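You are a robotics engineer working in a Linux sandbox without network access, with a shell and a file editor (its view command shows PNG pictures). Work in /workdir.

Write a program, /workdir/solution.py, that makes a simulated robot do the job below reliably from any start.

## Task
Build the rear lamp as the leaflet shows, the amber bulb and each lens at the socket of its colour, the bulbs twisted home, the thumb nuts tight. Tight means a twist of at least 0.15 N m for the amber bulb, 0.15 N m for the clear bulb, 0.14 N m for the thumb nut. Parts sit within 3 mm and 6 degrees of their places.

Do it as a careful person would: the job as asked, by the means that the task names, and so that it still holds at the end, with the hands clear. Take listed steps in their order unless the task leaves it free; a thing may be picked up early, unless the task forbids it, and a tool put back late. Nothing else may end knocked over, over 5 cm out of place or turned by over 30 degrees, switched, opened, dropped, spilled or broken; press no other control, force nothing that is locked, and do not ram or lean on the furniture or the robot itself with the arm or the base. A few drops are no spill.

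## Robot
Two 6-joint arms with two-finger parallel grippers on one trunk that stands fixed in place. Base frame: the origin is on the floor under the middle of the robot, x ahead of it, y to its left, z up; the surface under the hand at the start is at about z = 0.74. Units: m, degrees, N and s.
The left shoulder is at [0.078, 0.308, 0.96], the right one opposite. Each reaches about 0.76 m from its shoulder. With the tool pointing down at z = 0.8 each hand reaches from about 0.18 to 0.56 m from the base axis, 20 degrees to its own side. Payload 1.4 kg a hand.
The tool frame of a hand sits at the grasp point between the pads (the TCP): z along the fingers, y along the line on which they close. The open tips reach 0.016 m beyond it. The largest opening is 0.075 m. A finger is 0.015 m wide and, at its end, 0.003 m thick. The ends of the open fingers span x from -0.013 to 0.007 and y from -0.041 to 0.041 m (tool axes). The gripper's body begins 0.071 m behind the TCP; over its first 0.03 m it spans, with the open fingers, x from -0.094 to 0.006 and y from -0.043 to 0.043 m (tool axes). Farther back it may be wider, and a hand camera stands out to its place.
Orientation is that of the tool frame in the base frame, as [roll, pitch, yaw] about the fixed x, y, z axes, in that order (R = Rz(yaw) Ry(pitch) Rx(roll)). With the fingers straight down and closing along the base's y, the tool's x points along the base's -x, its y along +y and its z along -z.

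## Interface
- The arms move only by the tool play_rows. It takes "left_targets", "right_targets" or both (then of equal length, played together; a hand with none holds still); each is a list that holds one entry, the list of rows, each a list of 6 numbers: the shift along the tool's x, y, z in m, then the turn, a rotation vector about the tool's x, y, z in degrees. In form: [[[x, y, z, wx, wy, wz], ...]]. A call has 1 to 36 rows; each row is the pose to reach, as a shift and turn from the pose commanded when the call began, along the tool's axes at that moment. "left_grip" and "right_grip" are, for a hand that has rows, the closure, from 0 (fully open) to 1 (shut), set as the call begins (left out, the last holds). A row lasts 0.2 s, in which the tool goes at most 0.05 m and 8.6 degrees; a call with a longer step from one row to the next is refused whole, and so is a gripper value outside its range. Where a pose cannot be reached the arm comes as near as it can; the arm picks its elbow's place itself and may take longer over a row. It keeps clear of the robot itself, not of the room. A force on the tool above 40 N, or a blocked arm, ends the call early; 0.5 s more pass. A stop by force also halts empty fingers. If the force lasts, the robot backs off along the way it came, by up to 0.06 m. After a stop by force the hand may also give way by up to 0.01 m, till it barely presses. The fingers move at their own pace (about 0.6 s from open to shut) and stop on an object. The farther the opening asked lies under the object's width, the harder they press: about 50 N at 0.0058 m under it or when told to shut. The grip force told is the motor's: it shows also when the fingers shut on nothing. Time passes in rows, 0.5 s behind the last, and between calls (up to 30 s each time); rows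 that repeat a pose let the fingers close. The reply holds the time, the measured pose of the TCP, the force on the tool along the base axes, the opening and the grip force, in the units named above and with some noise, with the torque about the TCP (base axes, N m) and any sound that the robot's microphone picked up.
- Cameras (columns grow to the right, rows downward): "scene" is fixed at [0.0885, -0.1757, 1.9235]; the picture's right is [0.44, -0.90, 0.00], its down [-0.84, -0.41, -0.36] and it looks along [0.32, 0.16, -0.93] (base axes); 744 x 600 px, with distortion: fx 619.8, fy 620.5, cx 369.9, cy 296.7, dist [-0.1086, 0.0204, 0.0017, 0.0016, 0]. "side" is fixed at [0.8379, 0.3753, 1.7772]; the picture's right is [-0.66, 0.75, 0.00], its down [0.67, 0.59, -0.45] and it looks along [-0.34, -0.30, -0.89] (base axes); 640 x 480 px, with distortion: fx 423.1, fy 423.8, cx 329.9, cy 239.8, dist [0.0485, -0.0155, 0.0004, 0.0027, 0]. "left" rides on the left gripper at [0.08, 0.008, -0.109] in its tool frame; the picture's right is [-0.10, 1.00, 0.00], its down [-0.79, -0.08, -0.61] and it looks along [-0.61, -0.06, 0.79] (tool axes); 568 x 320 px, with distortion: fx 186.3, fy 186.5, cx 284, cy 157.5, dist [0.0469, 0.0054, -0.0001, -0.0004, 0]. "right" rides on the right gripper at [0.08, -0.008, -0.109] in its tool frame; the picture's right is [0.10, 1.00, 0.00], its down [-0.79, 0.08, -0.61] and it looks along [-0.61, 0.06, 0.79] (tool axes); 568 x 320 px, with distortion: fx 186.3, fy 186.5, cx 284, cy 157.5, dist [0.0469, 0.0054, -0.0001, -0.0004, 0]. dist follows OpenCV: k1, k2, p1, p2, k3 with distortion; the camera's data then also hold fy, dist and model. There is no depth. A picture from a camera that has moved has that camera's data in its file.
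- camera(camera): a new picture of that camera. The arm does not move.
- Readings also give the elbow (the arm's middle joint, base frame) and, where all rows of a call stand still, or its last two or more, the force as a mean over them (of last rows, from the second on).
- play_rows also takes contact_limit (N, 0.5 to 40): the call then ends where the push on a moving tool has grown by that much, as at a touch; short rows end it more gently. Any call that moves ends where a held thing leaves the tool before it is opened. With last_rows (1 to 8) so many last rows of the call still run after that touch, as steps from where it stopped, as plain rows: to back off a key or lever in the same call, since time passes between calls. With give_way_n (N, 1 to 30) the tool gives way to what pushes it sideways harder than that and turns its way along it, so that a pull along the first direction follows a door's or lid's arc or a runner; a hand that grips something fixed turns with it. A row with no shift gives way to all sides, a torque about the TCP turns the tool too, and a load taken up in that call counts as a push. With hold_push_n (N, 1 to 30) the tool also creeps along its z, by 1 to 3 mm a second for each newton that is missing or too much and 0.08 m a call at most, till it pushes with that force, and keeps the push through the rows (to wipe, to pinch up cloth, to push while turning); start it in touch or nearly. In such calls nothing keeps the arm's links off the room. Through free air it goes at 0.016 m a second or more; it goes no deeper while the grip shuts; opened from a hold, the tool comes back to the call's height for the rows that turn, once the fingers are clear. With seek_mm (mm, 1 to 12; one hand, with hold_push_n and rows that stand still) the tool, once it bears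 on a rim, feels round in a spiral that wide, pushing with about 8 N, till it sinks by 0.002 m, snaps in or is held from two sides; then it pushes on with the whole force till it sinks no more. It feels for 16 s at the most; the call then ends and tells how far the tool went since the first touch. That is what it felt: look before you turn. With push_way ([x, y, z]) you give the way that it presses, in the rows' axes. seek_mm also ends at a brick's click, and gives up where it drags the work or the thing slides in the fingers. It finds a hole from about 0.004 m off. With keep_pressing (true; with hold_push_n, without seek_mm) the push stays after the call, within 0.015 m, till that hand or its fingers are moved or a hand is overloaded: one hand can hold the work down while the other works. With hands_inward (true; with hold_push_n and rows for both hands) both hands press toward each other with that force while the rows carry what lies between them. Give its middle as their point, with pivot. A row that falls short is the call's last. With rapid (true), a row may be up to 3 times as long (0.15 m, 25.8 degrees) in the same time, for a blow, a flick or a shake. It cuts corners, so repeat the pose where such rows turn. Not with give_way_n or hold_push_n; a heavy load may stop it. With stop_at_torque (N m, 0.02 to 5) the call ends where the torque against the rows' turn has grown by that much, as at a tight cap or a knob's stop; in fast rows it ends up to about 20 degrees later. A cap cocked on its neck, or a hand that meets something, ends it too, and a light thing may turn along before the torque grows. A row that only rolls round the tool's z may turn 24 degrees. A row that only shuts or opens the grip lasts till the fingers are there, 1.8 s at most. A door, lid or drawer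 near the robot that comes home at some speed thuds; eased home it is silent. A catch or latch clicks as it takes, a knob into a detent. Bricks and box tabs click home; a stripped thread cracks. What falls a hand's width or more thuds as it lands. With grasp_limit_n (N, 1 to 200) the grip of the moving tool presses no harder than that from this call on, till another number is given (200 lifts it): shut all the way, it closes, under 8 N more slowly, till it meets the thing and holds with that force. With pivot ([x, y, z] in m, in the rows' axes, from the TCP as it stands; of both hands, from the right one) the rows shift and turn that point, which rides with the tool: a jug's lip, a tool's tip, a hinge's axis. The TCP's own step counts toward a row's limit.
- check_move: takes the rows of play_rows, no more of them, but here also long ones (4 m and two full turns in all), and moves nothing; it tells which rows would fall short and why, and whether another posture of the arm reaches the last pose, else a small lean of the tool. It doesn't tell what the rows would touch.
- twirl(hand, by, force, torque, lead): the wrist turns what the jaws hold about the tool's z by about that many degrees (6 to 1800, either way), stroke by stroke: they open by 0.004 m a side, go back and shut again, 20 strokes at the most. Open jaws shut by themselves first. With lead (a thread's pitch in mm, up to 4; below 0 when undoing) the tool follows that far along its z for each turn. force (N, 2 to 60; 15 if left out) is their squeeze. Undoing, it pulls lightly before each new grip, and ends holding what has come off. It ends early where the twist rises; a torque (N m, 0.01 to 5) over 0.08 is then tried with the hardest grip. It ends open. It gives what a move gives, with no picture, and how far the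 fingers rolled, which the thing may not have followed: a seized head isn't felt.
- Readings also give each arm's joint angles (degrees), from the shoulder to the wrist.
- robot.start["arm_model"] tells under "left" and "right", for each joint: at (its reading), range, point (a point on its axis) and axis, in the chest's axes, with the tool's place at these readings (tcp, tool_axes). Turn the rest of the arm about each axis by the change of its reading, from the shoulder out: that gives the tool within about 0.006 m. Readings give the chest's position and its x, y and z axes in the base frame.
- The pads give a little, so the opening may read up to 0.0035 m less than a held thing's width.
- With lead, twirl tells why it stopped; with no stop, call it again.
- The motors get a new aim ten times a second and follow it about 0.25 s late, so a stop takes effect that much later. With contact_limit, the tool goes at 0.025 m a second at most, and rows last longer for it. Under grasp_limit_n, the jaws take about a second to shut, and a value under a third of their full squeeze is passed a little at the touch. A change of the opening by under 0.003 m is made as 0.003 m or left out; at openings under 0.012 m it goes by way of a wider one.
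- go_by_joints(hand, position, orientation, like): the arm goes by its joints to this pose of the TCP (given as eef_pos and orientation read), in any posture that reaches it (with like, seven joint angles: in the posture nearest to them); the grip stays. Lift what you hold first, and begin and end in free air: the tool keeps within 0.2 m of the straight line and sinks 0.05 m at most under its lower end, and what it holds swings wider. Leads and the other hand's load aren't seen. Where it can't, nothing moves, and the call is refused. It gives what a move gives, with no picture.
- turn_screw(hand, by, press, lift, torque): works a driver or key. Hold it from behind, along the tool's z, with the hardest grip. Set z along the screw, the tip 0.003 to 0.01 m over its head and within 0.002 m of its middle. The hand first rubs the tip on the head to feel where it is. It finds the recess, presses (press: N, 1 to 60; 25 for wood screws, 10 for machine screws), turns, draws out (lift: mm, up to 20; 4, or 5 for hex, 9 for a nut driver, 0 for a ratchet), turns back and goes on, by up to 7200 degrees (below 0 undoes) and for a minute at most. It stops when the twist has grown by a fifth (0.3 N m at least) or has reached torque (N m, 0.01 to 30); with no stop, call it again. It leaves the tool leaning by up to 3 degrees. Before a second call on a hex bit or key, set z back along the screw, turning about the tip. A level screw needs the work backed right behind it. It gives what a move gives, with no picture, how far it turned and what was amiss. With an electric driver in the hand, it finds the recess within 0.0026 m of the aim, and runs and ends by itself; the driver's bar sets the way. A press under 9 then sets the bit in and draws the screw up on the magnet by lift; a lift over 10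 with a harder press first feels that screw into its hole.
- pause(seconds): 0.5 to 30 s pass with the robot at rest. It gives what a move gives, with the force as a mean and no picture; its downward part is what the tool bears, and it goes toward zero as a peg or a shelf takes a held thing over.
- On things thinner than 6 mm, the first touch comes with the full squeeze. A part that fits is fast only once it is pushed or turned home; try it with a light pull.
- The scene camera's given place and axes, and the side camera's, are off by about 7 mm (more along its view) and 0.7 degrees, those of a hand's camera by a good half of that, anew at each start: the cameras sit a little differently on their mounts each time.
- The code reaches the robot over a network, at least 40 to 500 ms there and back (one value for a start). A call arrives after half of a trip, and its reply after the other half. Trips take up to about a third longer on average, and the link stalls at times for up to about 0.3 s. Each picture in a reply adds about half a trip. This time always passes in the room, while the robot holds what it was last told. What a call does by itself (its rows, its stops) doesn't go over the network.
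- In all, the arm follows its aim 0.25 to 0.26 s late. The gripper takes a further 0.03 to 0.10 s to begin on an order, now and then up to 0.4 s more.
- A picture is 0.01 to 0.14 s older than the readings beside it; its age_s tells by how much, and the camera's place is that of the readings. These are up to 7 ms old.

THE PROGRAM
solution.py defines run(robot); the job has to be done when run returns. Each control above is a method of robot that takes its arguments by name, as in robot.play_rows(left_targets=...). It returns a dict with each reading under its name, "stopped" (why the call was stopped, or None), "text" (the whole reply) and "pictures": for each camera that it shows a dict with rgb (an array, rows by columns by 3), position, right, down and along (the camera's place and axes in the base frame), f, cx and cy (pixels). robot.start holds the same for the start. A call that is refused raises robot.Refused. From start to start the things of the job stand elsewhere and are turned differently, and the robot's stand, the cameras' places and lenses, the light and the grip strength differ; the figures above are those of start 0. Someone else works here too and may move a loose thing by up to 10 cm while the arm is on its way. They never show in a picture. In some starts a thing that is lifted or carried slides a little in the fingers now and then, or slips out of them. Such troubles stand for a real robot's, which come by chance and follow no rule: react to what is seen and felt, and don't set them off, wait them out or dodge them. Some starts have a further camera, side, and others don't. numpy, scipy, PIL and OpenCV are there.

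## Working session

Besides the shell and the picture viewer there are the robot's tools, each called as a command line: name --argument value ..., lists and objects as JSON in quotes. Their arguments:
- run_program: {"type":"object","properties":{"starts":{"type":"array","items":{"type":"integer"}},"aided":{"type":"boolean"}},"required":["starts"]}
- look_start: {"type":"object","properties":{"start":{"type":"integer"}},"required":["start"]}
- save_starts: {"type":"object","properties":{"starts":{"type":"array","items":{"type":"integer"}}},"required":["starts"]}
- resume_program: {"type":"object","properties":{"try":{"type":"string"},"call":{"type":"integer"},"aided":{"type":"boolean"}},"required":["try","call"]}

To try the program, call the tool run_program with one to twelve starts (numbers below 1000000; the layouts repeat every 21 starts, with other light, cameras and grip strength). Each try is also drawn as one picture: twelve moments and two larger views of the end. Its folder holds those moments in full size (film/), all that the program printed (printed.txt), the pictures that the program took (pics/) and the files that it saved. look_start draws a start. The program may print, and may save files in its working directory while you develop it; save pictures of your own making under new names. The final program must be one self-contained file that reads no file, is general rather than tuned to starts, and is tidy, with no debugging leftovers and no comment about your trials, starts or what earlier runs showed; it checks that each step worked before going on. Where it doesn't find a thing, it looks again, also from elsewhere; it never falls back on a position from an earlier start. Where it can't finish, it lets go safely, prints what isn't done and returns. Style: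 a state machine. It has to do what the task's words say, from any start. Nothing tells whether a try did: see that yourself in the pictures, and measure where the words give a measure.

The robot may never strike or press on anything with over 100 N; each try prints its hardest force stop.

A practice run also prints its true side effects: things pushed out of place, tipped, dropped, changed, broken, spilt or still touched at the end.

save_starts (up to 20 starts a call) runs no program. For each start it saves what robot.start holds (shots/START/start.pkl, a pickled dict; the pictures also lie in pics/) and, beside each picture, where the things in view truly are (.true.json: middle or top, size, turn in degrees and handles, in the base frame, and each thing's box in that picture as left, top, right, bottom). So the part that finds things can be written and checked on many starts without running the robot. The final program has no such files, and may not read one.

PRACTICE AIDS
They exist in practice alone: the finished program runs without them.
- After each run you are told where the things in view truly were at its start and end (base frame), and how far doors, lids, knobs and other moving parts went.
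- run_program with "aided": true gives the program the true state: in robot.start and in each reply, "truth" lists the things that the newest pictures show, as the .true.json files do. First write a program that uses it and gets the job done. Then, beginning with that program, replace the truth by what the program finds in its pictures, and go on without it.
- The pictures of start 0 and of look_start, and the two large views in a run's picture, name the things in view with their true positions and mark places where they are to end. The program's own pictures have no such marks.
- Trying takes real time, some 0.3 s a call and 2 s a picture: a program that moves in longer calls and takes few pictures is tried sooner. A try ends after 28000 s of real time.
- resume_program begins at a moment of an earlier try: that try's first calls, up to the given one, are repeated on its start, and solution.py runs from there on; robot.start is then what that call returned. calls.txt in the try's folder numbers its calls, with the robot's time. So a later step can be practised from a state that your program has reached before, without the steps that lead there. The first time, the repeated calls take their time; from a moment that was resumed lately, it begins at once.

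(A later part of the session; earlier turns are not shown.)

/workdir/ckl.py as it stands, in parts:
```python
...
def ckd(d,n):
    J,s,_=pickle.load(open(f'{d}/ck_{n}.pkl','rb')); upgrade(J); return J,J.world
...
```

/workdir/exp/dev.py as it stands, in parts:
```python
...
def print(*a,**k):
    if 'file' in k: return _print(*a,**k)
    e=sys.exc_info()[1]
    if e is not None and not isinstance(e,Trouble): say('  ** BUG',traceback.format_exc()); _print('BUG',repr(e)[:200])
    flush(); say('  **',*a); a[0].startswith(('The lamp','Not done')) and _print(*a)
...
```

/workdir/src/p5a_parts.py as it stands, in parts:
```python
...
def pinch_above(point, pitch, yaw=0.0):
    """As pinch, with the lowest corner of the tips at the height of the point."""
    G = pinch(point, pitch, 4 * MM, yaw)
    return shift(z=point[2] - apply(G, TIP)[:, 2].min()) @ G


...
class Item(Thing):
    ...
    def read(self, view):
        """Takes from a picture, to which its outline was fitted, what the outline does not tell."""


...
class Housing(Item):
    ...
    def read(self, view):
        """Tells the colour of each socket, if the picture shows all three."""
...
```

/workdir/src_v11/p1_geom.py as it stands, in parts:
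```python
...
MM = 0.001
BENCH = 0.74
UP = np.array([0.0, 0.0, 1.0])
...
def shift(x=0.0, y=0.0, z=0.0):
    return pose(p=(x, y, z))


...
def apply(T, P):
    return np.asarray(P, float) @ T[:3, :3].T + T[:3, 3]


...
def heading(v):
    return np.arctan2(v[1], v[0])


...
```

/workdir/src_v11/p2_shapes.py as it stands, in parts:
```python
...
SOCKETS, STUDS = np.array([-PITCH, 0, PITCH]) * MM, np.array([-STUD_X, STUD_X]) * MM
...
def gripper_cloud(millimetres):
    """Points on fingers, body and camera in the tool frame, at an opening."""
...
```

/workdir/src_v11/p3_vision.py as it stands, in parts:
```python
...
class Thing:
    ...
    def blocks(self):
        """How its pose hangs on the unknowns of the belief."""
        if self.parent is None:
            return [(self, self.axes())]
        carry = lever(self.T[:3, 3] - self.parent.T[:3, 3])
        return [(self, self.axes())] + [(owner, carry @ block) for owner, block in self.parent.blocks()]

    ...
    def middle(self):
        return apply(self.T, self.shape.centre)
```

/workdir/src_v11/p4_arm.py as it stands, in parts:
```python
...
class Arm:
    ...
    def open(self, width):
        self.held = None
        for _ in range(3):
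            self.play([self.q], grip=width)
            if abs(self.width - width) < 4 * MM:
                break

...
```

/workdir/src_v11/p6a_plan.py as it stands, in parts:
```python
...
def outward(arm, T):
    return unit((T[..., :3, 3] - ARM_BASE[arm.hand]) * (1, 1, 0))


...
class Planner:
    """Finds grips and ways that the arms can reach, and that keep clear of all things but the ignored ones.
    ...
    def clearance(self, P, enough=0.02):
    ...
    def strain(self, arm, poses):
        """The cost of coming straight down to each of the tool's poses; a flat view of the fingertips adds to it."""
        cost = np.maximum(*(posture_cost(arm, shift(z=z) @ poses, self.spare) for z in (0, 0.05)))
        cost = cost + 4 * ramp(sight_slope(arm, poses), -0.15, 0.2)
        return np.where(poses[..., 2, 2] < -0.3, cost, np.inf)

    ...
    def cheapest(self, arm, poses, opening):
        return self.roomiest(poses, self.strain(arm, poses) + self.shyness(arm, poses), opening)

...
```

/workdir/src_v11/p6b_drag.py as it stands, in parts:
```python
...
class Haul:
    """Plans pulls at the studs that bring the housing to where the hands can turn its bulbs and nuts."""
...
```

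View /workdir/runs/093_start278/film.png

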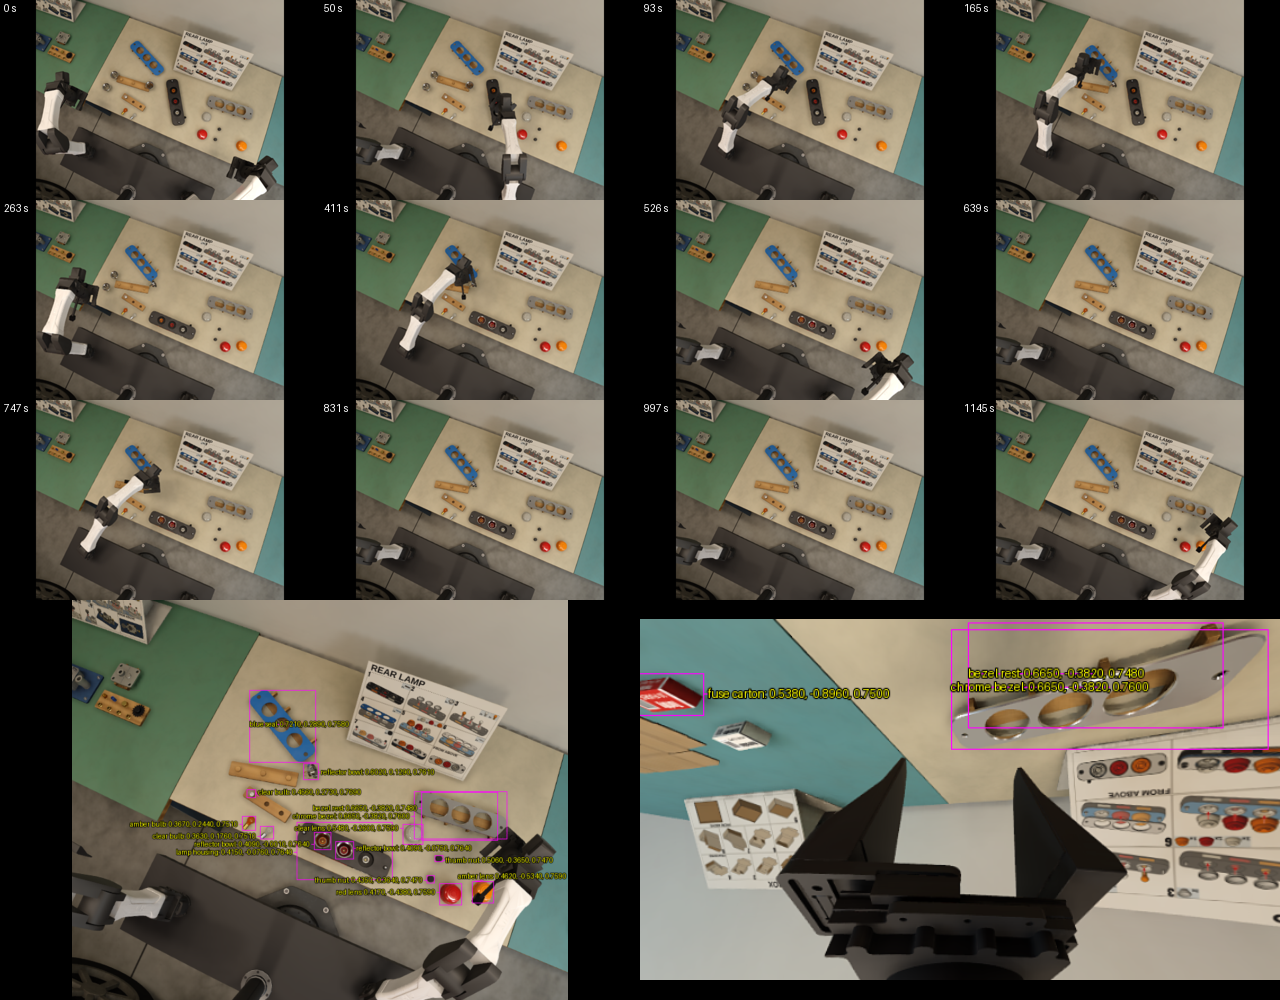

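```bash
cd /workdir && cat src/p6b_drag.py; python3 ml.py runs/093_start278 69 81 193 195 197 256; grep -v "survey [lr]" runs/093_start278/log.txt | cut -c1-170 | sed -n '150,230p' | grep -v "survey"
```

```text
# ---------------------------------------------------------------- planning where the housing goes

def place_of(T):
    return np.array([T[0, 3], T[1, 3], heading(T[:3, 0])])


def trailed(places, stud, pull):
    """Where the housing gets to when a stud is pulled by a vector: its other stud follows like a trailer's axle."""
    way, length = np.arctan2(pull[..., 1], pull[..., 0]), norm(pull, axis=-1)
    flip = np.where(stud > 0, 0, np.pi)
    off = 2 * np.arctan(np.tan(wrap(places[..., 2] + flip - way) / 2) * np.exp(-length / np.ptp(STUDS)))
    before, after = places[..., 2], way + off - flip
    return np.stack([places[..., 0] + pull[..., 0] + stud * (np.cos(before) - np.cos(after)),
                     places[..., 1] + pull[..., 1] + stud * (np.sin(before) - np.sin(after)), after], -1)


class Haul:
    """Plans pulls at the studs that bring the housing to where the hands can turn its bulbs and nuts."""
    AXES = np.array([(x, 0, 0) for x in np.r_[STUDS, SOCKETS]])
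    DISCS = np.array([(x, y, 0) for x in np.linspace(-0.128, 0.128, 7) for y in (-0.015, 0.015)]
                     + [(0.108, 0.029, 0), (-0.108, -0.029, 0)])
    PULLS = np.array([(s * np.cos(a), s * np.sin(a)) for a in rad(np.arange(0, 360, 15))
                      for s in (0.025, 0.05, 0.08, 0.11, 0.15, 0.2, 0.26)])
    PULL_COST, CLEARING_COST = 1.2, 1.5

    def __init__(self, world):
        self.world, self.here, self.planner = world, place_of(world.housing.T), Planner(world)
        loose = [t for t in world.things(world.housing) if t.parent is None]
        self.small = [t for t in loose if t in world.small_parts]
        self.floor = Floor([t.cloud() for t in loose if t not in self.small])
        self.bases = np.array([apply(arm.foot(arm.errors), ARM_BASE[arm.hand])[:2] for arm in world.arms])
        self.plates = [(plate, self.holds(plate)) for plate in (world.seal, world.bezel) if plate.parent is None]

    def holds(self, plate):
        """The grips in which a plate can be picked up: cost, arm and tool."""
        planner = Planner(self.world, plate, self.world.housing, *self.small)
        poses = plate.T @ plate.spins
        found = [(grip.cost + planner.cheapest(arm, poses @ grip.tool, plate.opening)[0], arm, grip.tool)
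                 for arm in self.world.arms for grip in plate.grips]
        return [hold for hold in found if hold[0] < np.inf]

    def reach(self, P):
        return norm(P[..., None, :2] - self.bases, axis=-1)

    def awkwardness(self, places):
        """How hard the work on the housing is at each of the places."""
        axes = at_places(self.AXES, places)
        cost = np.interp(self.reach(axes).min(-1), (0.18, 0.25, 0.45, 0.48, 0.51, 0.54, 0.9), (5, 0, 0, 0.4, 2, 6, 20))
        cost = cost.sum(-1) + 0.6 * ramp(axes[:, :2, 0] - self.world.edges[0], 0.07, 0.015).sum(-1)
        for plate, holds in self.plates:
            if holds:
                goals = np.array([on_bench(*place, plate.aim) for place in places])[:, None] @ END_FOR_END
                ways = np.min([hold + self.planner.strain(arm, goals @ tool).min(1) for hold, arm, tool in holds], 0)
                cost += np.minimum(ways - min(hold[0] for hold in holds), 10)
        return cost

    def nearness(self, places):
        """How far the housing keeps from fixed things and from the front edge, and from each small part."""
        fixed = self.floor.room(at_places(self.DISCS, places)).min(-1) - 0.025
        edge = at_places(self.AXES[:2], places)[..., 0].min(-1) - self.world.edges[0] - 0.012
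        d = np.array([t.middle()[:2] for t in self.small]).reshape(-1, 2) - places[..., None, :2]
        c, s = np.cos(places[..., 2:]), np.sin(places[..., 2:])
        out = np.maximum(np.abs([c * d[..., 0] + s * d[..., 1], c * d[..., 1] - s * d[..., 0]])
                         - np.reshape((0.128, 0.02), (2,) + (1,) * places.ndim), 0)
        return np.minimum(fixed, edge), norm(out, axis=0) - 0.025 - np.array([t.shape.radius for t in self.small])

    def plan(self):
        """The pulls as (stud, vector), the places passed, and the small parts in their way."""
        room, rooms = self.nearness(self.here)
        tightest, nearest = min(room - 3 * MM, 4 * MM), np.minimum(rooms - 3 * MM, 12 * MM)
        beam = [(0.0, self.here, np.zeros(len(self.small), bool), [])]
        best = (self.awkwardness(self.here[None])[0], beam[0])
        moves = [(stud, pull) for stud in STUDS for pull in self.PULLS]
        studs, pulls = (np.array(column) for column in zip(*moves))
        for _ in range(4):
            grown = {}
            for cost, place, blockers, way in beam:
                start = at_places(self.AXES[:2], place)[(studs > 0).astype(int), :2]
                ends = self.reach(np.array([start, start + pulls]))
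                reach = np.where(ends.min(0) > 0.22, ends.max(0), np.inf).min(-1)
                push = -(pulls * (start - place[:2])).sum(1) / STUDS[1]
                passed = trailed(place, studs[:, None], pulls[:, None] * np.linspace(0.125, 1, 8)[:, None])
                room, rooms = self.nearness(passed)
                hit = blockers | (rooms < nearest).any(1)
                costs = (cost + self.PULL_COST + self.CLEARING_COST * (hit.sum(1) - blockers.sum())
                         + 2 * norm(pulls, axis=1) + 2 * ramp(reach, 0.58, 0.67) + 15 * np.maximum(push, 0)
                         + 2 * ramp(room, 0.022, 0).mean(1))
                for i in np.nonzero((reach < 0.67) & (push < 0.09) & (room.min(1) > tightest) & (costs < best[0]))[0]:
                    key = tuple(np.round(passed[i, -1] / (0.02, 0.02, 0.12)))
                    if key not in grown or costs[i] < grown[key][0]:
                        grown[key] = costs[i], passed[i, -1], hit[i], way + [(*moves[i], passed[i])]
            if not grown:
                break
            nodes = list(grown.values())
            totals = np.array([node[0] for node in nodes]) + self.awkwardness(np.array([node[1] for node in nodes]))
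            beam = [nodes[i] for i in np.argsort(totals)[:80]]
            best = min(best, (totals.min(), beam[0]), key=lambda option: option[0])
        _, _, blockers, way = best[1]
        return way, [t for t, hit in zip(self.small, blockers) if hit]


  L286 bezel 0.94/417e[12,3,-1] | refl? 0.20>0.32/117e[373,-507,-8]
SURVEY reflector @286 t631
  L295 seal 0.94/324e[6,2,0]
  L298 housing 0.87/276e[12,-3,0]
  L301 seal 0.97/471e[6,2,0]
  L306 housing 0.87/350e[11,-2,0]
  L309 bezel 0.76/329e[12,2,-1] | clear lens? 0.68/101e[12,1,1]
  L312 red lens 0.88/129e[14,1,0]
  L315 bezel 0.85/342e[12,3,-1]
SURVEY reflector @316 t675
INSPECT reflector @318 t681
  L323 housing 0.80/335e[11,-2,0] | seal 1.00/253e[6,2,0] | refl? 0.27>0.58/140e[13,-7,-5]t61/0
  L325 seal 0.94/470e[6,2,0] | refl? 0.31>0.46/164e[13,-7,-5]t61/0
  L327 seal 0.93/136e[7,2,0] | refl? 0.25>0.41/129e[13,-7,-5]t61/0
SURVEY reflector @327 t701
INSPECT reflector @334 t715
  L336 seal 0.99/263e[6,2,0] | refl? 0.23>0.57/64e[-153,139,-5]t61/0
  L338 refl? 0.15>0.67/51e[-153,139,-5]t61/0
  L340 seal 0.96/170e[7,2,0] | refl? 0.13>0.75/58e[-6,13,3]t61/0
SURVEY reflector @340 t737
INSPECT reflector @340 t737
  L342 housing 0.87/331e[11,-2,0] | seal 0.99/365e[6,3,0] | refl 0.24>0.53/118e[4,10,7]t61/60
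FETCH reflector @342 t747
  ** fetch: there is no way to bring the reflector to its seat
RECOVER reflector @342 t747
SURVEY reflector @344 t758
INSPECT reflector @344 t758
  L346 seal 1.00/154e[6,3,0] | refl? 0.25>0.49/164e[4,10,7]t61/60
  L348 housing 0.80/336e[11,-2,0] | seal 0.99/307e[6,3,0] | refl? 0.35>0.48/137e[4,10,7]t61/60
  L350 seal 0.94/402e[6,3,0] | refl? 0.28>0.52/121e[4,10,7]t61/60
SURVEY reflector @350 t778
  L359 seal 0.94/322e[6,3,0]
  L362 housing 0.88/280e[11,-2,0]
  L365 seal 0.97/467e[6,3,0]
  L370 housing 0.91/348e[11,-1,0]
  L373 bezel 0.79/323e[12,3,-1] | clear lens 0.82/103e[12,1,1]
  L376 red lens 0.88/129e[13,1,0]
  L379 bezel 0.83/345e[12,3,0]
SURVEY reflector @380 t826
INSPECT reflector @382 t831
  L387 seal 0.91/126e[6,3,0] | refl? 0.22>0.54/61e[13,-7,-5]t61/0
  L389 housing 0.79/324e[10,-1,0] | seal 1.00/261e[5,3,0] | refl 0.31>0.58/144e[21,-10,-9]t61/20
HAUL reflector @389 t847
FETCH reflector @389 t847
  pick reflector [624.1 137.3 752.4] left cost 4.7 lean 35 pitch 50 -> [542. -92. 740.]
  L392 seal 0.93/408e[5,3,0] | refl? 0.17>0.41/103e[21,-10,-9]t61/20
  L394 seal 0.97/419e[5,3,0] | refl? 0.17>0.49/64e[21,-10,-9]t61/20
  ** fetch: the reflector is not where it was
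RECOVER reflector @395 t868
SURVEY reflector @396 t868
INSPECT reflector @396 t868
  L400 seal 0.91/487e[5,3,0] | refl? 0.33>0.40/167e[21,-10,-9]t61/20
  L402 seal 0.87/116e[5,3,0] | refl? 0.18>0.52/64e[21,-10,-9]t61/20
  L404 housing 0.74/319e[11,0,0] | seal 0.99/267e[5,3,0] | refl 0.62~0.44/149e[20,-10,-8]t61/20
FETCH reflector @404 t884
  pick reflector [623.3 137.4 752.6] left cost 4.7 lean 35 pitch 50 -> [542. -92. 740.]
  L409 seal 0.92/405e[6,3,0] | refl? 0.11>0.35/195e[20,-10,-8]t61/20
  L413 seal 0.96/418e[6,3,0] | refl? 0.18>0.48/72e[20,-10,-8]t61/20
  ** fetch: the reflector is not where it was
RECOVER reflector @414 t907
SURVEY reflector @415 t908
INSPECT reflector @415 t908
  L419 housing 0.72/325e[11,0,0] | seal 1.00/251e[6,3,0] | refl 0.61~0.44/151e[20,-9,-9]t61/20
FETCH reflector @419 t913
  pick reflector [623.1 137.8 752.4] left cost 4.8 lean 35 pitch 50 -> [542. -92. 740.]
  L422 seal 0.91/400e[6,3,0] | refl? 0.10/186e[20,-9,-9]t61/20
  L424 seal 0.87/402e[6,3,0]
  settled [ 1.4 -0.1  0.3] 2
  shut 12.9 50.2 z37
  ** fetch: the grip on the reflector is 13 mm wide
RECOVER reflector @429 t932
SURVEY reflector @431 t936
INSPECT reflector @431 t936
```

View /workdir/v/m.jpg

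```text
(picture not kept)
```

```bash
cd /workdir && grep -v "survey [lr]" runs/093_start278/log.txt | cut -c1-170 | sed -n '14,42p'; awk '$1>=46 && $1<=83' runs/093_start278/trace.txt | cut -c1-140; grep -n "def gripper_cloud" -B3 -A22 src/p2_shapes.py; python3 ml.py runs/093_start278 57 62 74
```

```text
INSPECT housing @28 t62
  L31 housing 0.95/216e[7,-2,0]
INSPECT clear lens @31 t69
  L33 housing 0.91/242e[7,-3,0] | clear lens 0.76~0.76/132e[7,-2,0] | nut 0.98/60e[8,-2,0]
INSPECT red lens @33 t72
  L35 housing 0.95/143e[6,-3,0] | clear lens 0.79/91e[7,-1,0] | nut? 1.00/18e[8,-1,0] | red lens 0.77~0.77/149e[8,-2,0] | nut 1.00/42e[7,-1,0]
INSPECT amber lens @35 t74
  L37 nut 1.00/60e[8,-2,0] | amber lens 0.89~0.89/128e[12,-1,0]
INSPECT bezel @37 t77
  L39 bezel 0.88~0.87/411e[8,-1,0]
INSPECT reflector @39 t80
  L45 housing 0.92/245e[9,-1,0] | refl 0.50>0.59/167e[4,-3,0]
INSPECT clear bulb @45 t95
  L47 housing 0.92/196e[12,-1,0] | clear bulb 0.66>0.67/69e[5,-2,0]
INSPECT amber bulb @47 t102
  L49 amber bulb 0.90/51e[6,-5,0]t82/82
INSPECT clear bulb @49 t110
  L51 clear bulb 0.67>0.70/72e[5,-6,0]t82/82
INSPECT reflector @51 t112
  L53 refl 0.61~0.62/255e[1,0,0]
INSPECT reflector @53 t119
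  L55 refl 0.63/193e[1,0,0] | refl 0.69~0.71/204e[2,2,0]
INSPECT seal @55 t124
  L57 seal 0.95/439e[4,4,0]
HAUL reflector @57 t130
  L62 seal 0.85/671e[4,4,0]
  L69 seal 0.98/467e[5,3,0]
HAUL reflector @69 t147
  L74 seal 0.88/665e[5,3,0]
46 l travel go tcp [458.2 267.2  99.1] inH [ 69.3 315.7  98.7] lag  w 75.0 0.0 [ 0.5 -0.5 -1. ] -0.06
48 l travel go tcp [371.3 242.7  83.4] inH [-23.  341.7  82.5] lag  w 75.0 0.0 [ 3.8 -0.8 -1.6] -0.03
50 l travel go tcp [366.2 172.7  85.5] inH [-63.8 284.7  84.5] lag  w 75.0 0.0 [-4.6  1.8 -0.3] -0.05
52 l travel go tcp [469.8 427.5  93.2] inH [157.5 447.2  93. ] lag  w 75.0 0.0 [-5.1 -1.5  0.7] -0.02
54 l travel go tcp [545.  411.   90.2] inH [212.9 394.1  90.3] lag  w 75.0 0.0 [-6.9 -1.9 -0.6] -0.06
56 l travel go tcp [674.7 274.3 113.9] inH [252.3 210.  114.6] lag  w 75.0 0.0 [ 6.  -0.8 -0.1] 0.01
58 l open go tcp [675.7 273.7 113.1] inH [253.1 208.6 113.8] lag  w 0.0 38.8 [-0.6  0.4  1.6] -0.04
59 l travel go tcp [753.2 271.9  61.5] inH [318.6 166.6  62.6] lag  w 0.0 38.3 [-10.7   1.    0.4] -0.06
61 l picture picture tcp [755.9 271.9  64.7] inH [320.8 165.2  65.8] lag  w 0.0 39.3 [-10.6   0.2   2.5] -0.03
63 l glide draw_near tcp [756.1 271.6  22. ] inH [320.9 164.9  23.1] lag  w 0.0 38.8 [-5.2  0.   3.6] -0.02
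64 l glide draw_near tcp [719.3 289.5  30.2] inH [298.7 199.3  31.2] lag  w 0.0 39.4 [ 7.8 -1.1 -2.4] 0.06
65 l glide draw_near tcp [724.3 290.   28.1] inH [303.3 197.1  29. ] lag  w 0.0 38.5 [-7.3  0.4  2.9] -0.01
66 l glide rise tcp [727.4 290.7  79.4] inH [306.  196.2  80.4] lag  w 0.0 38.6 [-0.3 -0.3 -3.3] -0.03
67 l open go tcp [727.5 290.7  80.4] inH [306.  196.2  81.4] lag  w 74.9 0.0 [-2.6  0.2  1. ] 0.01
68 l travel go tcp [662.9 286.4 117.2] inH [248.5 226.3 117.8] lag  w 74.9 0.0 [ 6.3  0.8 -1.1] -0.06
70 l open go tcp [661.  285.9 115.1] inH [246.5 227.  115.7] lag  w 0.0 35.1 [-5.2 -0.1  0.1] 0.01
71 l travel go tcp [733.  284.5  63.8] inH [307.5 188.2  64.9] lag  w 0.0 35.2 [-11.6   0.4   1.5] -0.07
73 l picture picture tcp [734.2 284.2  64.7] inH [308.4 187.3  65.8] lag  w 0.0 34.9 [-11.6   0.9   1.5] -0.06
75 l glide draw_near tcp [733.2 282.6  24. ] inH [306.8 186.5  25.1] lag  w 0.0 35.1 [-0.8  0.9  1.3] -0.07
76 l glide draw_near tcp [696.3 298.9  28.7] inH [283.8 219.6  29.6] lag  w 0.0 35.1 [ 8.  -1.2 -2.4] 0.03
77 l glide draw_near tcp [701.4 300.   28.8] inH [288.7 217.9  29.7] lag  w 0.0 34.6 [-7.7  0.8  2.9] -0.07
78 l glide rise tcp [704.  299.9  79.4] inH [290.6 216.6  80.4] lag  w 0.0 35.3 [-0.8  0.3 -2.7] -0.03
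79 l open go tcp [703.2 299.9  78.9] inH [289.9 217.   79.8] lag  w 75.0 0.0 [1.8 0.5 0.5] -0.01
80 l travel go tcp [636.7 292.1 116.6] inH [229.  245.  117.1] lag  w 75.0 0.1 [ 6.1  0.4 -1.5] -0.07
83 r travel go tcp [ 320.1 -283.3  253.8] inH [-341.9  -80.9  251.9] lag  w 75.0 0.1 [-1.1 -0.5 -1.5] -0.04
179-
180-
181-@functools.cache
182:def gripper_cloud(millimetres):
183-    """Points on fingers, body and camera in the tool frame, at an opening."""
184-    camera = pose(rot_y(-np.arctan2(0.61, 0.79)), (0.08, 0, -0.109))
185-    points = [box((-94, 6), (-45, 45), (-101, -71), 15), box((-74, -14), (-30, 30), (-170, -110), 20),
186-              apply(camera, box((-10, 10), (-26, 26), (-21, 0), 11)), box((0, 60), (-10, 10), (-135, -120), 20)]
187-    for z in np.r_[16:-12:-4, -12:-72:-10] * MM:
188-        back, thick = (np.interp(-z, -FINGER[:, 0], FINGER[:, k]) for k in (1, 2))
189-        xs = np.linspace(back, FINGER_FRONT, 4 if z > -0.02 else 7)
190-        points.append([(x, sign * (millimetres * MM / 2 + t), z) for x in xs for t in (0, thick) for sign in (1, -1)])
191-    return np.vstack(points)
192-
193-
194-class Fingers:
195-    """The outline that the open fingers show to their own camera, in the tool frame: up the outer edge, over the
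196-    tip and down the inner edge, as x, distance from the pad's face and z (mm)."""
197-    CORNERS = np.array([(6.5, 15.1, -30), (6.5, 7.5, -12), (6.5, 5.1, 1.1), (6.5, 2.8, 14), (5.2, 3.2, 16.5),
198-                        (6.9, 0, 14.1), (-3.3, 0, 14.7), (-13, 0.5, 8), (-28, 1.1, -10), (-47, 2.6, -30)]) * MM
199-    clear = True
200-
201-    def __init__(self):
202-        found = []
203-        for sign in (1, -1):
204-            for i, (a, b) in enumerate(itertools.pairwise((self.CORNERS + (0, OPENING / 2, 0)) * (1, sign, 1))):
```

View /workdir/v/m.jpg

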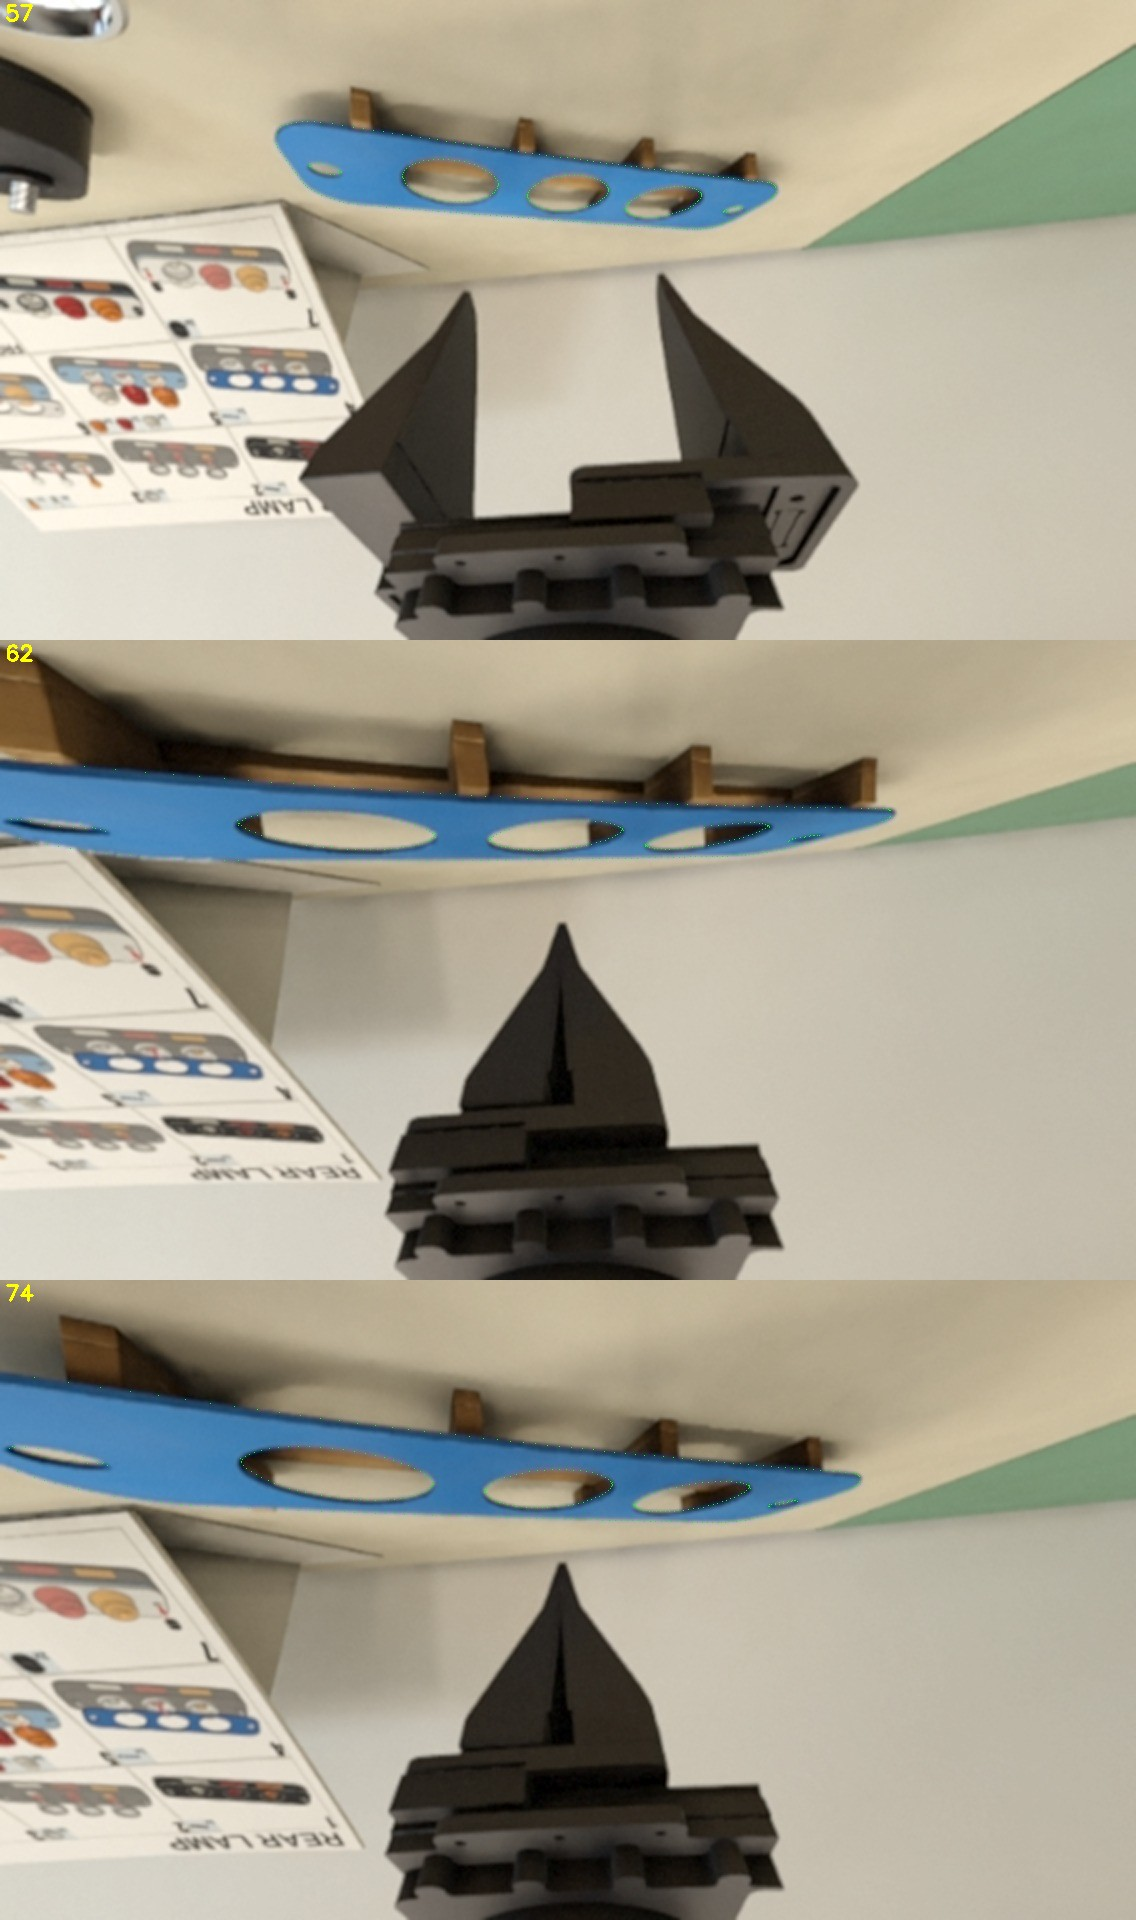

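```bash
cd /workdir && cat > t46.py <<'EOF'
from ckl import *
for d,n in (('runs/093_start278',57),('runs/093_start278',69),('runs/093_start257',None),('runs/092_start236',145)):
    if n is None:
        n=int(re.search(r'HAUL \w+ @(\d+)',open(d+'/log.txt').read()).group(1))
    J,w=ckd(d,n); plate=w.seal
    planner=Planner(w,plate,lenient=True)
    def tool(arm, x, pitch):
        hole = plate.T @ shift(x, 0, -5 * MM)
        return pinch_above(hole[:3, 3] - outward(arm, hole) * 8 * MM, pitch, heading(outward(arm, hole)))
    arm=w.arms[0]; back=plate.T[:3, 1] * -np.sign(plate.T[:3, 1] @ outward(arm, plate.T))
    print(d,n,plate.middle()*1e3,w.blocks[0].middle()*1e3, 'holds',min((h[0] for h in Haul(w).plates[0][1]),default=np.inf))
    cloud=gripper_cloud(0); rest=cloud[cloud[:,2]<=-0.02]
    for x in SOCKETS:
        for p in range(0,61,3):
            T=tool(arm,x,p); c=planner.cheapest(arm,T[None],0)[0]
            if c<np.inf:
                cl=[planner.clearance(apply(shift(*back*k*MM-UP*4*MM*k/50)@T,rest))*1e3 for k in (0,15,30,50)]
                print('  x',x,'pitch',p,'cost %.1f'%c,'strain %.1f'%planner.strain(arm,T[None])[0],np.array(cl),'low %.0f'%((apply(T,rest[rest[:,0]>.03])[:,2].min()-BENCH)*1e3))
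EOF
python3 t46.py; grep -n "REFLECTOR_BLOCK\|^PEG\|REST_" src/p2_shapes.py
```

```text
runs/093_start278 57 [775.4 271.3 758. ] [567.4 277.5 744. ] holds inf
  x -0.074 pitch 51 cost 3.6 strain 1.6 [9.4 8.2 7.  6.1] low 23
  x 0.0 pitch 57 cost 6.8 strain 3.8 [ 6.1 -2.4 -3.6 -3.6] low 7
runs/093_start278 69 [752.8 280.3 758.1] [567.9 277.2 744. ] holds 8.7092159436894
  x -0.074 pitch 42 cost 2.6 strain 1.6 [20. 20. 20. 20.] low 46
  x -0.074 pitch 45 cost 1.2 strain 0.2 [20. 20. 20. 20.] low 38
  x -0.074 pitch 48 cost 1.6 strain 0.5 [16.8 15.6 14.4 20. ] low 31
  x -0.074 pitch 51 cost 3.1 strain 1.1 [ 9.3  8.1 12.2 18.8] low 23
  x -0.074 pitch 54 cost 5.5 strain 1.7 [ 4.1  3.5  5.4 11.1] low 15
  x 0.0 pitch 51 cost 3.6 strain 1.7 [10.1  8.4  7.2  5.6] low 24
runs/093_start257 66 [769.4 266.8 757.9] [561.7 276.7 744. ] holds inf
  x -0.074 pitch 48 cost 3.9 strain 2.2 [11.4 15.7 14.5 12.9] low 31
  x -0.074 pitch 51 cost 3.4 strain 1.3 [9.4 8.2 7.  7.1] low 23
  x 0.0 pitch 57 cost 6.4 strain 3.1 [ 5.4 -2.6 -3.8 -3.7] low 7
runs/092_start236 145 [747.7 279.6 757.7] [562.7 279.1 744. ] holds 8.728820332093015
  x -0.074 pitch 42 cost 2.4 strain 1.4 [20. 20. 20. 20.] low 46
  x -0.074 pitch 45 cost 1.1 strain 0.1 [20. 20. 20. 20.] low 38
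  x -0.074 pitch 48 cost 1.7 strain 0.6 [16.8 15.6 14.4 20. ] low 31
  x -0.074 pitch 51 cost 3.2 strain 1.1 [ 9.3  8.1 12.9 19.3] low 23
  x -0.074 pitch 54 cost 5.8 strain 1.7 [ 3.6  5.2  5.3 11.1] low 15
  x 0.0 pitch 51 cost 3.7 strain 1.7 [9.8 8.1 6.9 5.3] low 23
164:REFLECTOR_BLOCK = Slab(236, 50, 6, 8, WARM)
165:PEG = Lathe([(11, 8), (11, 14)])
166:REST_SPINE, REST_BAR = Slab(244, 30, 1, 8), Slab(9, 88, 1, 17)
```

```bash
cd /workdir && sed -n 84,275p src/p3_vision.py; grep -n "REFLECTOR" src/p2_shapes.py; sed -n 1,95p src/p2_shapes.py
```

```text
    return norm(steps, axis=0) if tone == ANY else np.max(steps, axis=0)


class Contour:
    """The visible edges of a set of pieces at the pose T: where they fall in the picture, and how they move.
    The pieces after the first are details, and count less."""

    def __init__(self, view, pieces, T, others=()):
        eye = view.T[:3, 3]
        placed = [(shape, T @ offset) for shape, offset in pieces]
        found = []
        for i, (shape, A) in enumerate(placed):
            E, R = shape.edges(apply(inv(A), eye)), A[:3, :3].T
            weights = np.full(len(E), 0.4 if i else 1)
            found.append(np.c_[apply(A, E[:, :3]), E[:, 3:6] @ R, E[:, 6:9] @ R, E[:, 9], weights])
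        E = np.vstack(found)
        E = E[view.shows(E[:, :3])]
        E = E[~hidden(E[:, :3], eye, [piece for piece in placed if not piece[0].clear] + list(others))]
        self.points, self.tone = E[:, :3], E[:, 9].astype(int)
        self.at = view.project(self.points)
        step = view.project(self.points + E[:, 3:6]) - self.at
        normal = unit(np.c_[step[:, 1], -step[:, 0]])
        outward = view.project(self.points + E[:, 6:9] * 1e-4) - self.at
        self.normal = normal * np.sign((normal * outward).sum(1))[:, None]
        self.weight = np.minimum(norm(step, axis=1) / 2, 3) * E[:, 10]
        self.tolerance = np.maximum(0.8, 0.45 * MM * view.focal[0] / norm(self.points - eye, axis=1))
        slide = np.stack([view.project(self.points + e * 1e-5) - self.at for e in np.eye(3)], -1) / 1e-5
        self.flow = np.concatenate([slide, np.cross((self.points - T[:3, 3])[:, None], slide)], -1)

    def match(self, view, reach):
        """For each point, the distance along its normal to the best edge, and whether there is one."""
        s = np.arange(-reach - 1, reach + 1.01, 0.5)
        along = np.c_[-self.normal[:, 1], self.normal[:, 0]]
        X = (self.at[:, None, None] + s[:, None, None] * self.normal[:, None, None]
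             + np.array([-0.8, 0, 0.8])[:, None] * along[:, None, None])
        steps = np.zeros((len(X), len(s) - 4))
        for tone in np.unique(self.tone):
            rows = self.tone == tone
            v = np.array([sample(view.channels[c], X[rows]) for c in CHANNELS[tone]]).mean(-1)
            steps[rows] = edge_step(tone, v[..., :-4] - v[..., 4:]) * view.suits(tone, X[rows, :-4, 1])
        s = s[2:-2]
        peaks = np.zeros(steps.shape, bool)
        peaks[:, 1:-1] = (steps[:, 1:-1] >= steps[:, :-2]) & (steps[:, 1:-1] > steps[:, 2:])
        merit = np.where(peaks, np.sqrt(np.maximum(steps, 0)) * np.exp(-0.5 * (s / reach) ** 2), 0)
        k, i = np.clip(merit.argmax(1), 1, len(s) - 2), np.arange(len(X))
        before, best, after = steps[i, k - 1], steps[i, k], steps[i, k + 1]
        fine = np.clip(0.5 * (before - after) / np.minimum(before - 2 * best + after, -1e-6), -0.5, 0.5)
        return s[k] + 0.5 * fine, (merit.max(1) > 0) & (best > 0.3)


def hidden(P, eye, placed):
    """Which points are hidden from the eye by the placed shapes."""
    sight = unit(eye - P)
    out = np.zeros(len(P), bool)
    for shape, A in placed:
        to_centre = apply(A, shape.centre) - P
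        nearest = (to_centre * sight).sum(1)
        i = np.nonzero(~out & (norm(np.cross(to_centre, sight), axis=1) < shape.radius) & (nearest > -shape.radius))[0]
        if len(i):
            first = np.maximum(nearest[i] - shape.radius, 2 * MM)
            t = first[:, None] + np.arange(0, 2 * shape.radius, 2.5 * MM)
            inside = shape.distance(apply(inv(A), P[i, None] + t[..., None] * sight[i, None])) < -0.3 * MM
            out[i] = (inside & (t < norm(eye - P[i], axis=1)[:, None])).any(1)
    return out


def coarse_search(view, contour, cov):
    """Tries a grid of poses over the ways in which the contour is most unsure; gives the best and the grid's step."""
    pick = np.linspace(0, len(contour.at) - 1, min(len(contour.at), 110)).astype(int)
    at, normal, weight, tone = (a[pick] for a in (contour.at, contour.normal, contour.weight, contour.tone))
    root = np.linalg.cholesky(cov + 1e-14 * np.eye(6))
    flow = contour.flow[pick] @ root
    across = np.einsum("nk,nkj->nj", normal, flow) * np.sqrt(weight / weight.sum())[:, None]
    _, sizes, ways = np.linalg.svd(across, full_matrices=False)
    step = 1.0
    while np.prod(2 * np.floor(3 * sizes / step) + 1) > 12000:
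        step *= 1.2
    axes = [np.arange(-n, n + 1) * step / max(size, 1e-9) for size, n in zip(sizes, np.floor(3 * sizes / step))]
    grid = np.stack(np.meshgrid(*axes), -1).reshape(-1, 6)
    grid = grid[norm(grid, axis=1) < 3.6] @ ways
    u = np.round(at + np.einsum("nkj,gj->gnk", flow, grid)).astype(int)
    x, y = np.clip(u[..., 0], 0, view.width - 1), np.clip(u[..., 1], 0, view.height - 1)
    slopes = view.slope(float(np.ceil(step * 1.4) / 2))
    fall = np.zeros(x.shape)
    for kind in np.unique(tone):
        rows = tone == kind
        steps = [-(slopes[c, y[:, rows], x[:, rows]] * normal[rows]).sum(-1) for c in CHANNELS[kind]]
        inside = u[:, rows] - normal[rows] * (1 + step)
        fall[:, rows] = np.clip(edge_step(kind, steps), -0.3, 4) * view.suits(kind, inside)
    merit = np.where(view.blind[y, x] | (x != u[..., 0]) | (y != u[..., 1]), 0.2, fall / (1 + np.abs(fall)))
    score = merit @ weight / weight.sum() - 0.004 * (grid ** 2).sum(1)
    return root @ grid[score.argmax()], step


CHANCE_FIT, LEAST_EVIDENCE = 0.35, 14


class Sighting:
    """A pose fitted to a picture. fit is the share of the visible contour that lies on edges, and surprise the square
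    of how far the pose lies from the expected one, in standard deviations."""

    def __init__(self, T, information=None, fit=0.0, length=0.0, surprise=0.0):
        self.T, self.information, self.fit, self.length, self.surprise = T, information, fit, length, surprise

    def good(self, fit, length=10):
        return self.fit >= fit and self.length >= length

    def evidence(self, least_fit, handicap=0.0):
        """How much more of its contour lies on edges than would by chance."""
        return (self.fit - CHANCE_FIT - handicap) * self.length - self.surprise / 2 if self.good(least_fit) else -np.inf


def locate(view, pieces, T0, cov, others=(), size_doubt=1e-4):
    """Fits the pieces, expected at T0 with the covariance cov, to the edges of the picture."""
    T, step, window = T0, 1.0, cov
    for _ in range(2):
        contour = Contour(view, pieces, T, others)
        if len(contour.at) < 8:
            return Sighting(T0)
        d, step = coarse_search(view, contour, window)
        T = moved(T, d)
        if step < 1.5:
            break
        across = np.einsum("nk,nkj->nj", contour.normal, contour.flow)
        window = np.linalg.inv(np.linalg.inv(cov) + across.T @ across / len(across) / (1.5 * step) ** 2)
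    # Two more unknowns: by how many pixels the whole outline looks fatter than it is, and by what share larger.
    prior = np.diag(np.r_[np.zeros(6), 1 / 0.25 ** 2, 1 / size_doubt ** 2])
    prior[:6, :6] = np.linalg.inv(cov)
    looks = np.zeros(2)
    for reach in (max(3.0, 2 * round(step)), 2.5, 2.0, 2.0):
        contour = Contour(view, pieces, T, others)
        if len(contour.at) < 8:
            return Sighting(T0)
        miss, found = contour.match(view, reach)
        J = np.einsum("nk,nkj->nj", contour.normal, contour.flow)
        J = np.c_[J, np.ones(len(J)), (J[:, :3] * (contour.points - contour.points.mean(0))).sum(1)]
        length = contour.weight.sum()
        trust = contour.weight * found * min(1, 40 / length) / 0.35 ** 2
        x, start = np.r_[np.zeros(6), looks], np.r_[gap(T0, T), 0, 0]
        for _ in range(6):
            w = trust / (1 + ((miss - J @ x) / (reach / 4)) ** 2)
            data = J.T @ (J * w[:, None])
            x = np.linalg.solve(data + prior, J.T @ (w * miss) - prior @ start)
        T, looks = moved(T, x[:6]), x[6:]
    information = data[:6, :6] - data[:6, 6:] @ np.linalg.solve((data + prior)[6:, 6:], data[6:, :6])
    hits = contour.weight * (found & (np.abs(miss - J @ x) < contour.tolerance))
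    return Sighting(T, information, hits.sum() / length, length, gap(T0, T) @ prior[:6, :6] @ gap(T0, T))


# ---------------------------------------------------------------- what is known

class Belief:
    """One Kalman filter over the errors of both arms, of the cameras and of the places of all things."""

    def __init__(self):
        self.cov = np.zeros((0, 0))
        self.slots = {}

    def reset(self, owner, cov):
        if owner not in self.slots:
            self.slots[owner] = slice(len(self.cov), len(self.cov) + len(cov))
            self.cov = np.pad(self.cov, (0, len(cov)))
        s = self.slots[owner]
        self.cov[s], self.cov[:, s] = 0, 0
        self.cov[s, s] = cov

    def loosen(self, owner, cov):
        self.cov[self.slots[owner], self.slots[owner]] += cov

    def fade(self, owner, keep, variance):
        s = self.slots[owner]
        self.cov[s] *= keep[:, None]
        self.cov[:, s] *= keep
        self.loosen(owner, np.diag((1 - keep ** 2) * variance))

    def rows(self, blocks):
        H = np.zeros((len(blocks[0][1]), len(self.cov)))
        for owner, block in blocks:
            H[:, self.slots[owner]] += block
        return H

    def expected(self, blocks):
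        """Covariance of an apparent pose that hangs on the given (owner, Jacobian) blocks."""
        H = self.rows(blocks)
        return H @ self.cov @ H.T + spread(0.15, 0.15, 0.1, 0.1)

    def learn(self, blocks, residual, information):
        """Moves all owners until residual() is gone, and takes in what the picture told."""
        weigh = np.linalg.inv(self.expected(blocks))
        link = self.cov @ self.rows(blocks).T
        for _ in range(2):
            change = link @ weigh @ residual()
146:REFLECTOR = Lathe(BOWL, bore=BORE, rings=RIM + [(11.2, 1, DARK, True), (13.4, 2, DARK, False)])
147:REFLECTOR_WALL = Lathe(BOWL, ANY, clear=True)
158:FITTED = {REFLECTOR: Lathe(BOWL, bore=BORE, rings=[(24.4, 31.3, BRIGHT, True), (27, 31.3, SHINY, False)])}
160:          REFLECTOR: Lathe(BOWL, rings=[(27, 31.3, BLUE, True)]),
164:REFLECTOR_BLOCK = Slab(236, 50, 6, 8, WARM)
# ---------------------------------------------------------------- shapes

# How the inside of an edge differs from its outside in a picture, and in which of a view's channels that may show.
DARK, BRIGHT, BLUE, WARM, SHINY, ANY, GREY = range(7)
CHANNELS = {DARK: [0], BRIGHT: [1], BLUE: [2], WARM: [3], SHINY: [1, 2], ANY: [4, 5, 6], GREY: [7]}


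def edge_set(points, steps, outward, tone):
    """Rows of: point, step along the edge, direction out of the material, tone."""
    return np.c_[points, steps, outward, np.full(len(points), tone)]


def circle(r, z, tone, x=0.0, inward=False):
    n = int(np.clip(2 * np.pi * r / (2 * MM), 16, 64))
    a = np.arange(n) * 2 * np.pi / n
    out = np.c_[np.cos(a), np.sin(a), 0 * a]
    return edge_set(out * r + (x, 0, z), np.cross(UP, out) * 2 * np.pi * r / n, -out if inward else out, tone)


class Lathe:
    """A solid of revolution about z; its profile, and that of its bore, is rows of radius and height in mm.
    Its outline shows from the height seen_from up. A clear one does not hide the other pieces of its thing."""

    def __init__(self, profile, tone=None, rings=(), bore=None, seen_from=0, clear=False):
        self.r, self.z = np.array(profile, float).T * MM
        self.seen_from, self.clear = seen_from * MM, clear
        self.tone, self.bore = tone, bore and np.array(bore).T[::-1] * MM
        self.rings = [circle(r * MM, z * MM, t, inward=inward) for r, z, t, inward in rings]
        self.centre = np.array([0, 0, (self.z[0] + self.z[-1]) / 2])
        self.radius = np.hypot(self.r.max(), np.ptp(self.z) / 2)
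        self.cloud = np.vstack([circle(r, z, 0)[::2, :3] for r, z in zip(self.r, self.z)])

    def distance(self, P):
        z, r = P[..., 2], np.hypot(P[..., 0], P[..., 1])
        side = r - np.interp(z, self.z, self.r)
        if self.bore is not None:
            side = np.maximum(side, np.interp(z, *self.bore) - r)
        return np.maximum(side, np.maximum(self.z[0] - z, z - self.z[-1]))

    def edges(self, eye):
        E = np.vstack(self.rings + (self.silhouette(eye) if self.tone is not None else []) + [np.zeros((0, 10))])
        if self.bore is not None and eye[2] > 0:
            # What lies down in the bore shows only through its mouth.
            top, mouth = self.bore[:, -1]
            depth = top - E[:, 2:3]
            through = E[:, :2] + (eye[:2] - E[:, :2]) * depth / np.maximum(eye[2] - E[:, 2:3], MM)
            E = E[(depth[:, 0] < 2 * MM) | (norm(through, axis=1) < mouth)]
        return E[E[:, 2] >= self.seen_from]

    def silhouette(self, eye):
        faces = np.vstack([(0, -1), unit(np.c_[np.diff(self.z), -np.diff(self.r)]), (0, 1)])
        found = []
        for i, (r, z) in enumerate(zip(self.r, self.z)):
            below, above = faces[i], faces[i + 1]
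            if below[0] * above[1] - below[1] * above[0] > 0:
                E = circle(r, z, self.tone)
                sight = np.c_[E[:, 6:8] @ eye[:2] - r, np.full(len(E), eye[2] - z)]
                mean = unit(below + above)
                E[:, 6:9] = E[:, 6:9] * mean[0] + UP * mean[1]
                found.append(E[(sight @ below) * (sight @ above) < 0])
            if i + 1 < len(self.r) and above[0] > 0.05:
                c = (r - above[1] * (eye[2] - z) / above[0]) / (norm(eye[:2]) + 1e-9)
                for a in heading(eye) + np.arccos(c) * np.array([1, -1]) if abs(c) < 1 else ():
                    out = np.array([np.cos(a), np.sin(a), 0])
                    span = out * (self.r[i + 1] - r) + UP * (self.z[i + 1] - z)
                    n = int(np.ceil(norm(span) / (2 * MM)))
                    points = out * r + UP * z + np.outer((np.arange(n) + 0.5) / n, span)
                    normal = out * above[0] + UP * above[1]
                    found.append(edge_set(points, np.tile(span / n, (n, 1)), np.tile(normal, (n, 1)), self.tone))
        return found


class Slab:
    """A plate with round corners and round holes along its length (mm). Its outline is seen at its
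    top edge, unless it is covered, or where the wall faces the eye at its foot; a mirroring wall shows only the
    height seen_at."""

    def __init__(self, length, width, corner, height, tone=None, holes=(), fillet=0, seen_at=None, covered=False):
        self.half, self.covered = np.array([length, width]) / 2 * MM, covered
        self.corner, self.height, self.fillet, self.clear = corner * MM, height * MM, fillet * MM, False
        self.levels = (0, self.height) if seen_at is None else (seen_at * MM, seen_at * MM)
        self.holes = [(x * MM, r * MM) for x, r, _ in holes]
        self.centre = np.array([0, 0, self.height / 2])
        self.radius = norm(np.r_[self.half, self.height / 2])
        rim = self.outline(0 if tone is None else tone)
        self.cloud = np.vstack([rim[::3, :3], rim[::3, :3] + UP * self.height])
        self.rim = np.vstack([rim[:0 if tone is None else None]]
                             + [circle(r * MM, 0, t, x * MM, True) for x, r, t in holes if t is not None])

    def outline(self, tone):
        arc = circle(self.corner, 0, tone)
        arc = arc[np.abs(arc[:, 6:8]).min(1) > 0.01]
        arc[:, :2] += np.sign(arc[:, 6:8]) * (self.half - self.corner)
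        found = [arc]
        for axis, sign in itertools.product((0, 1), (1, -1)):
```

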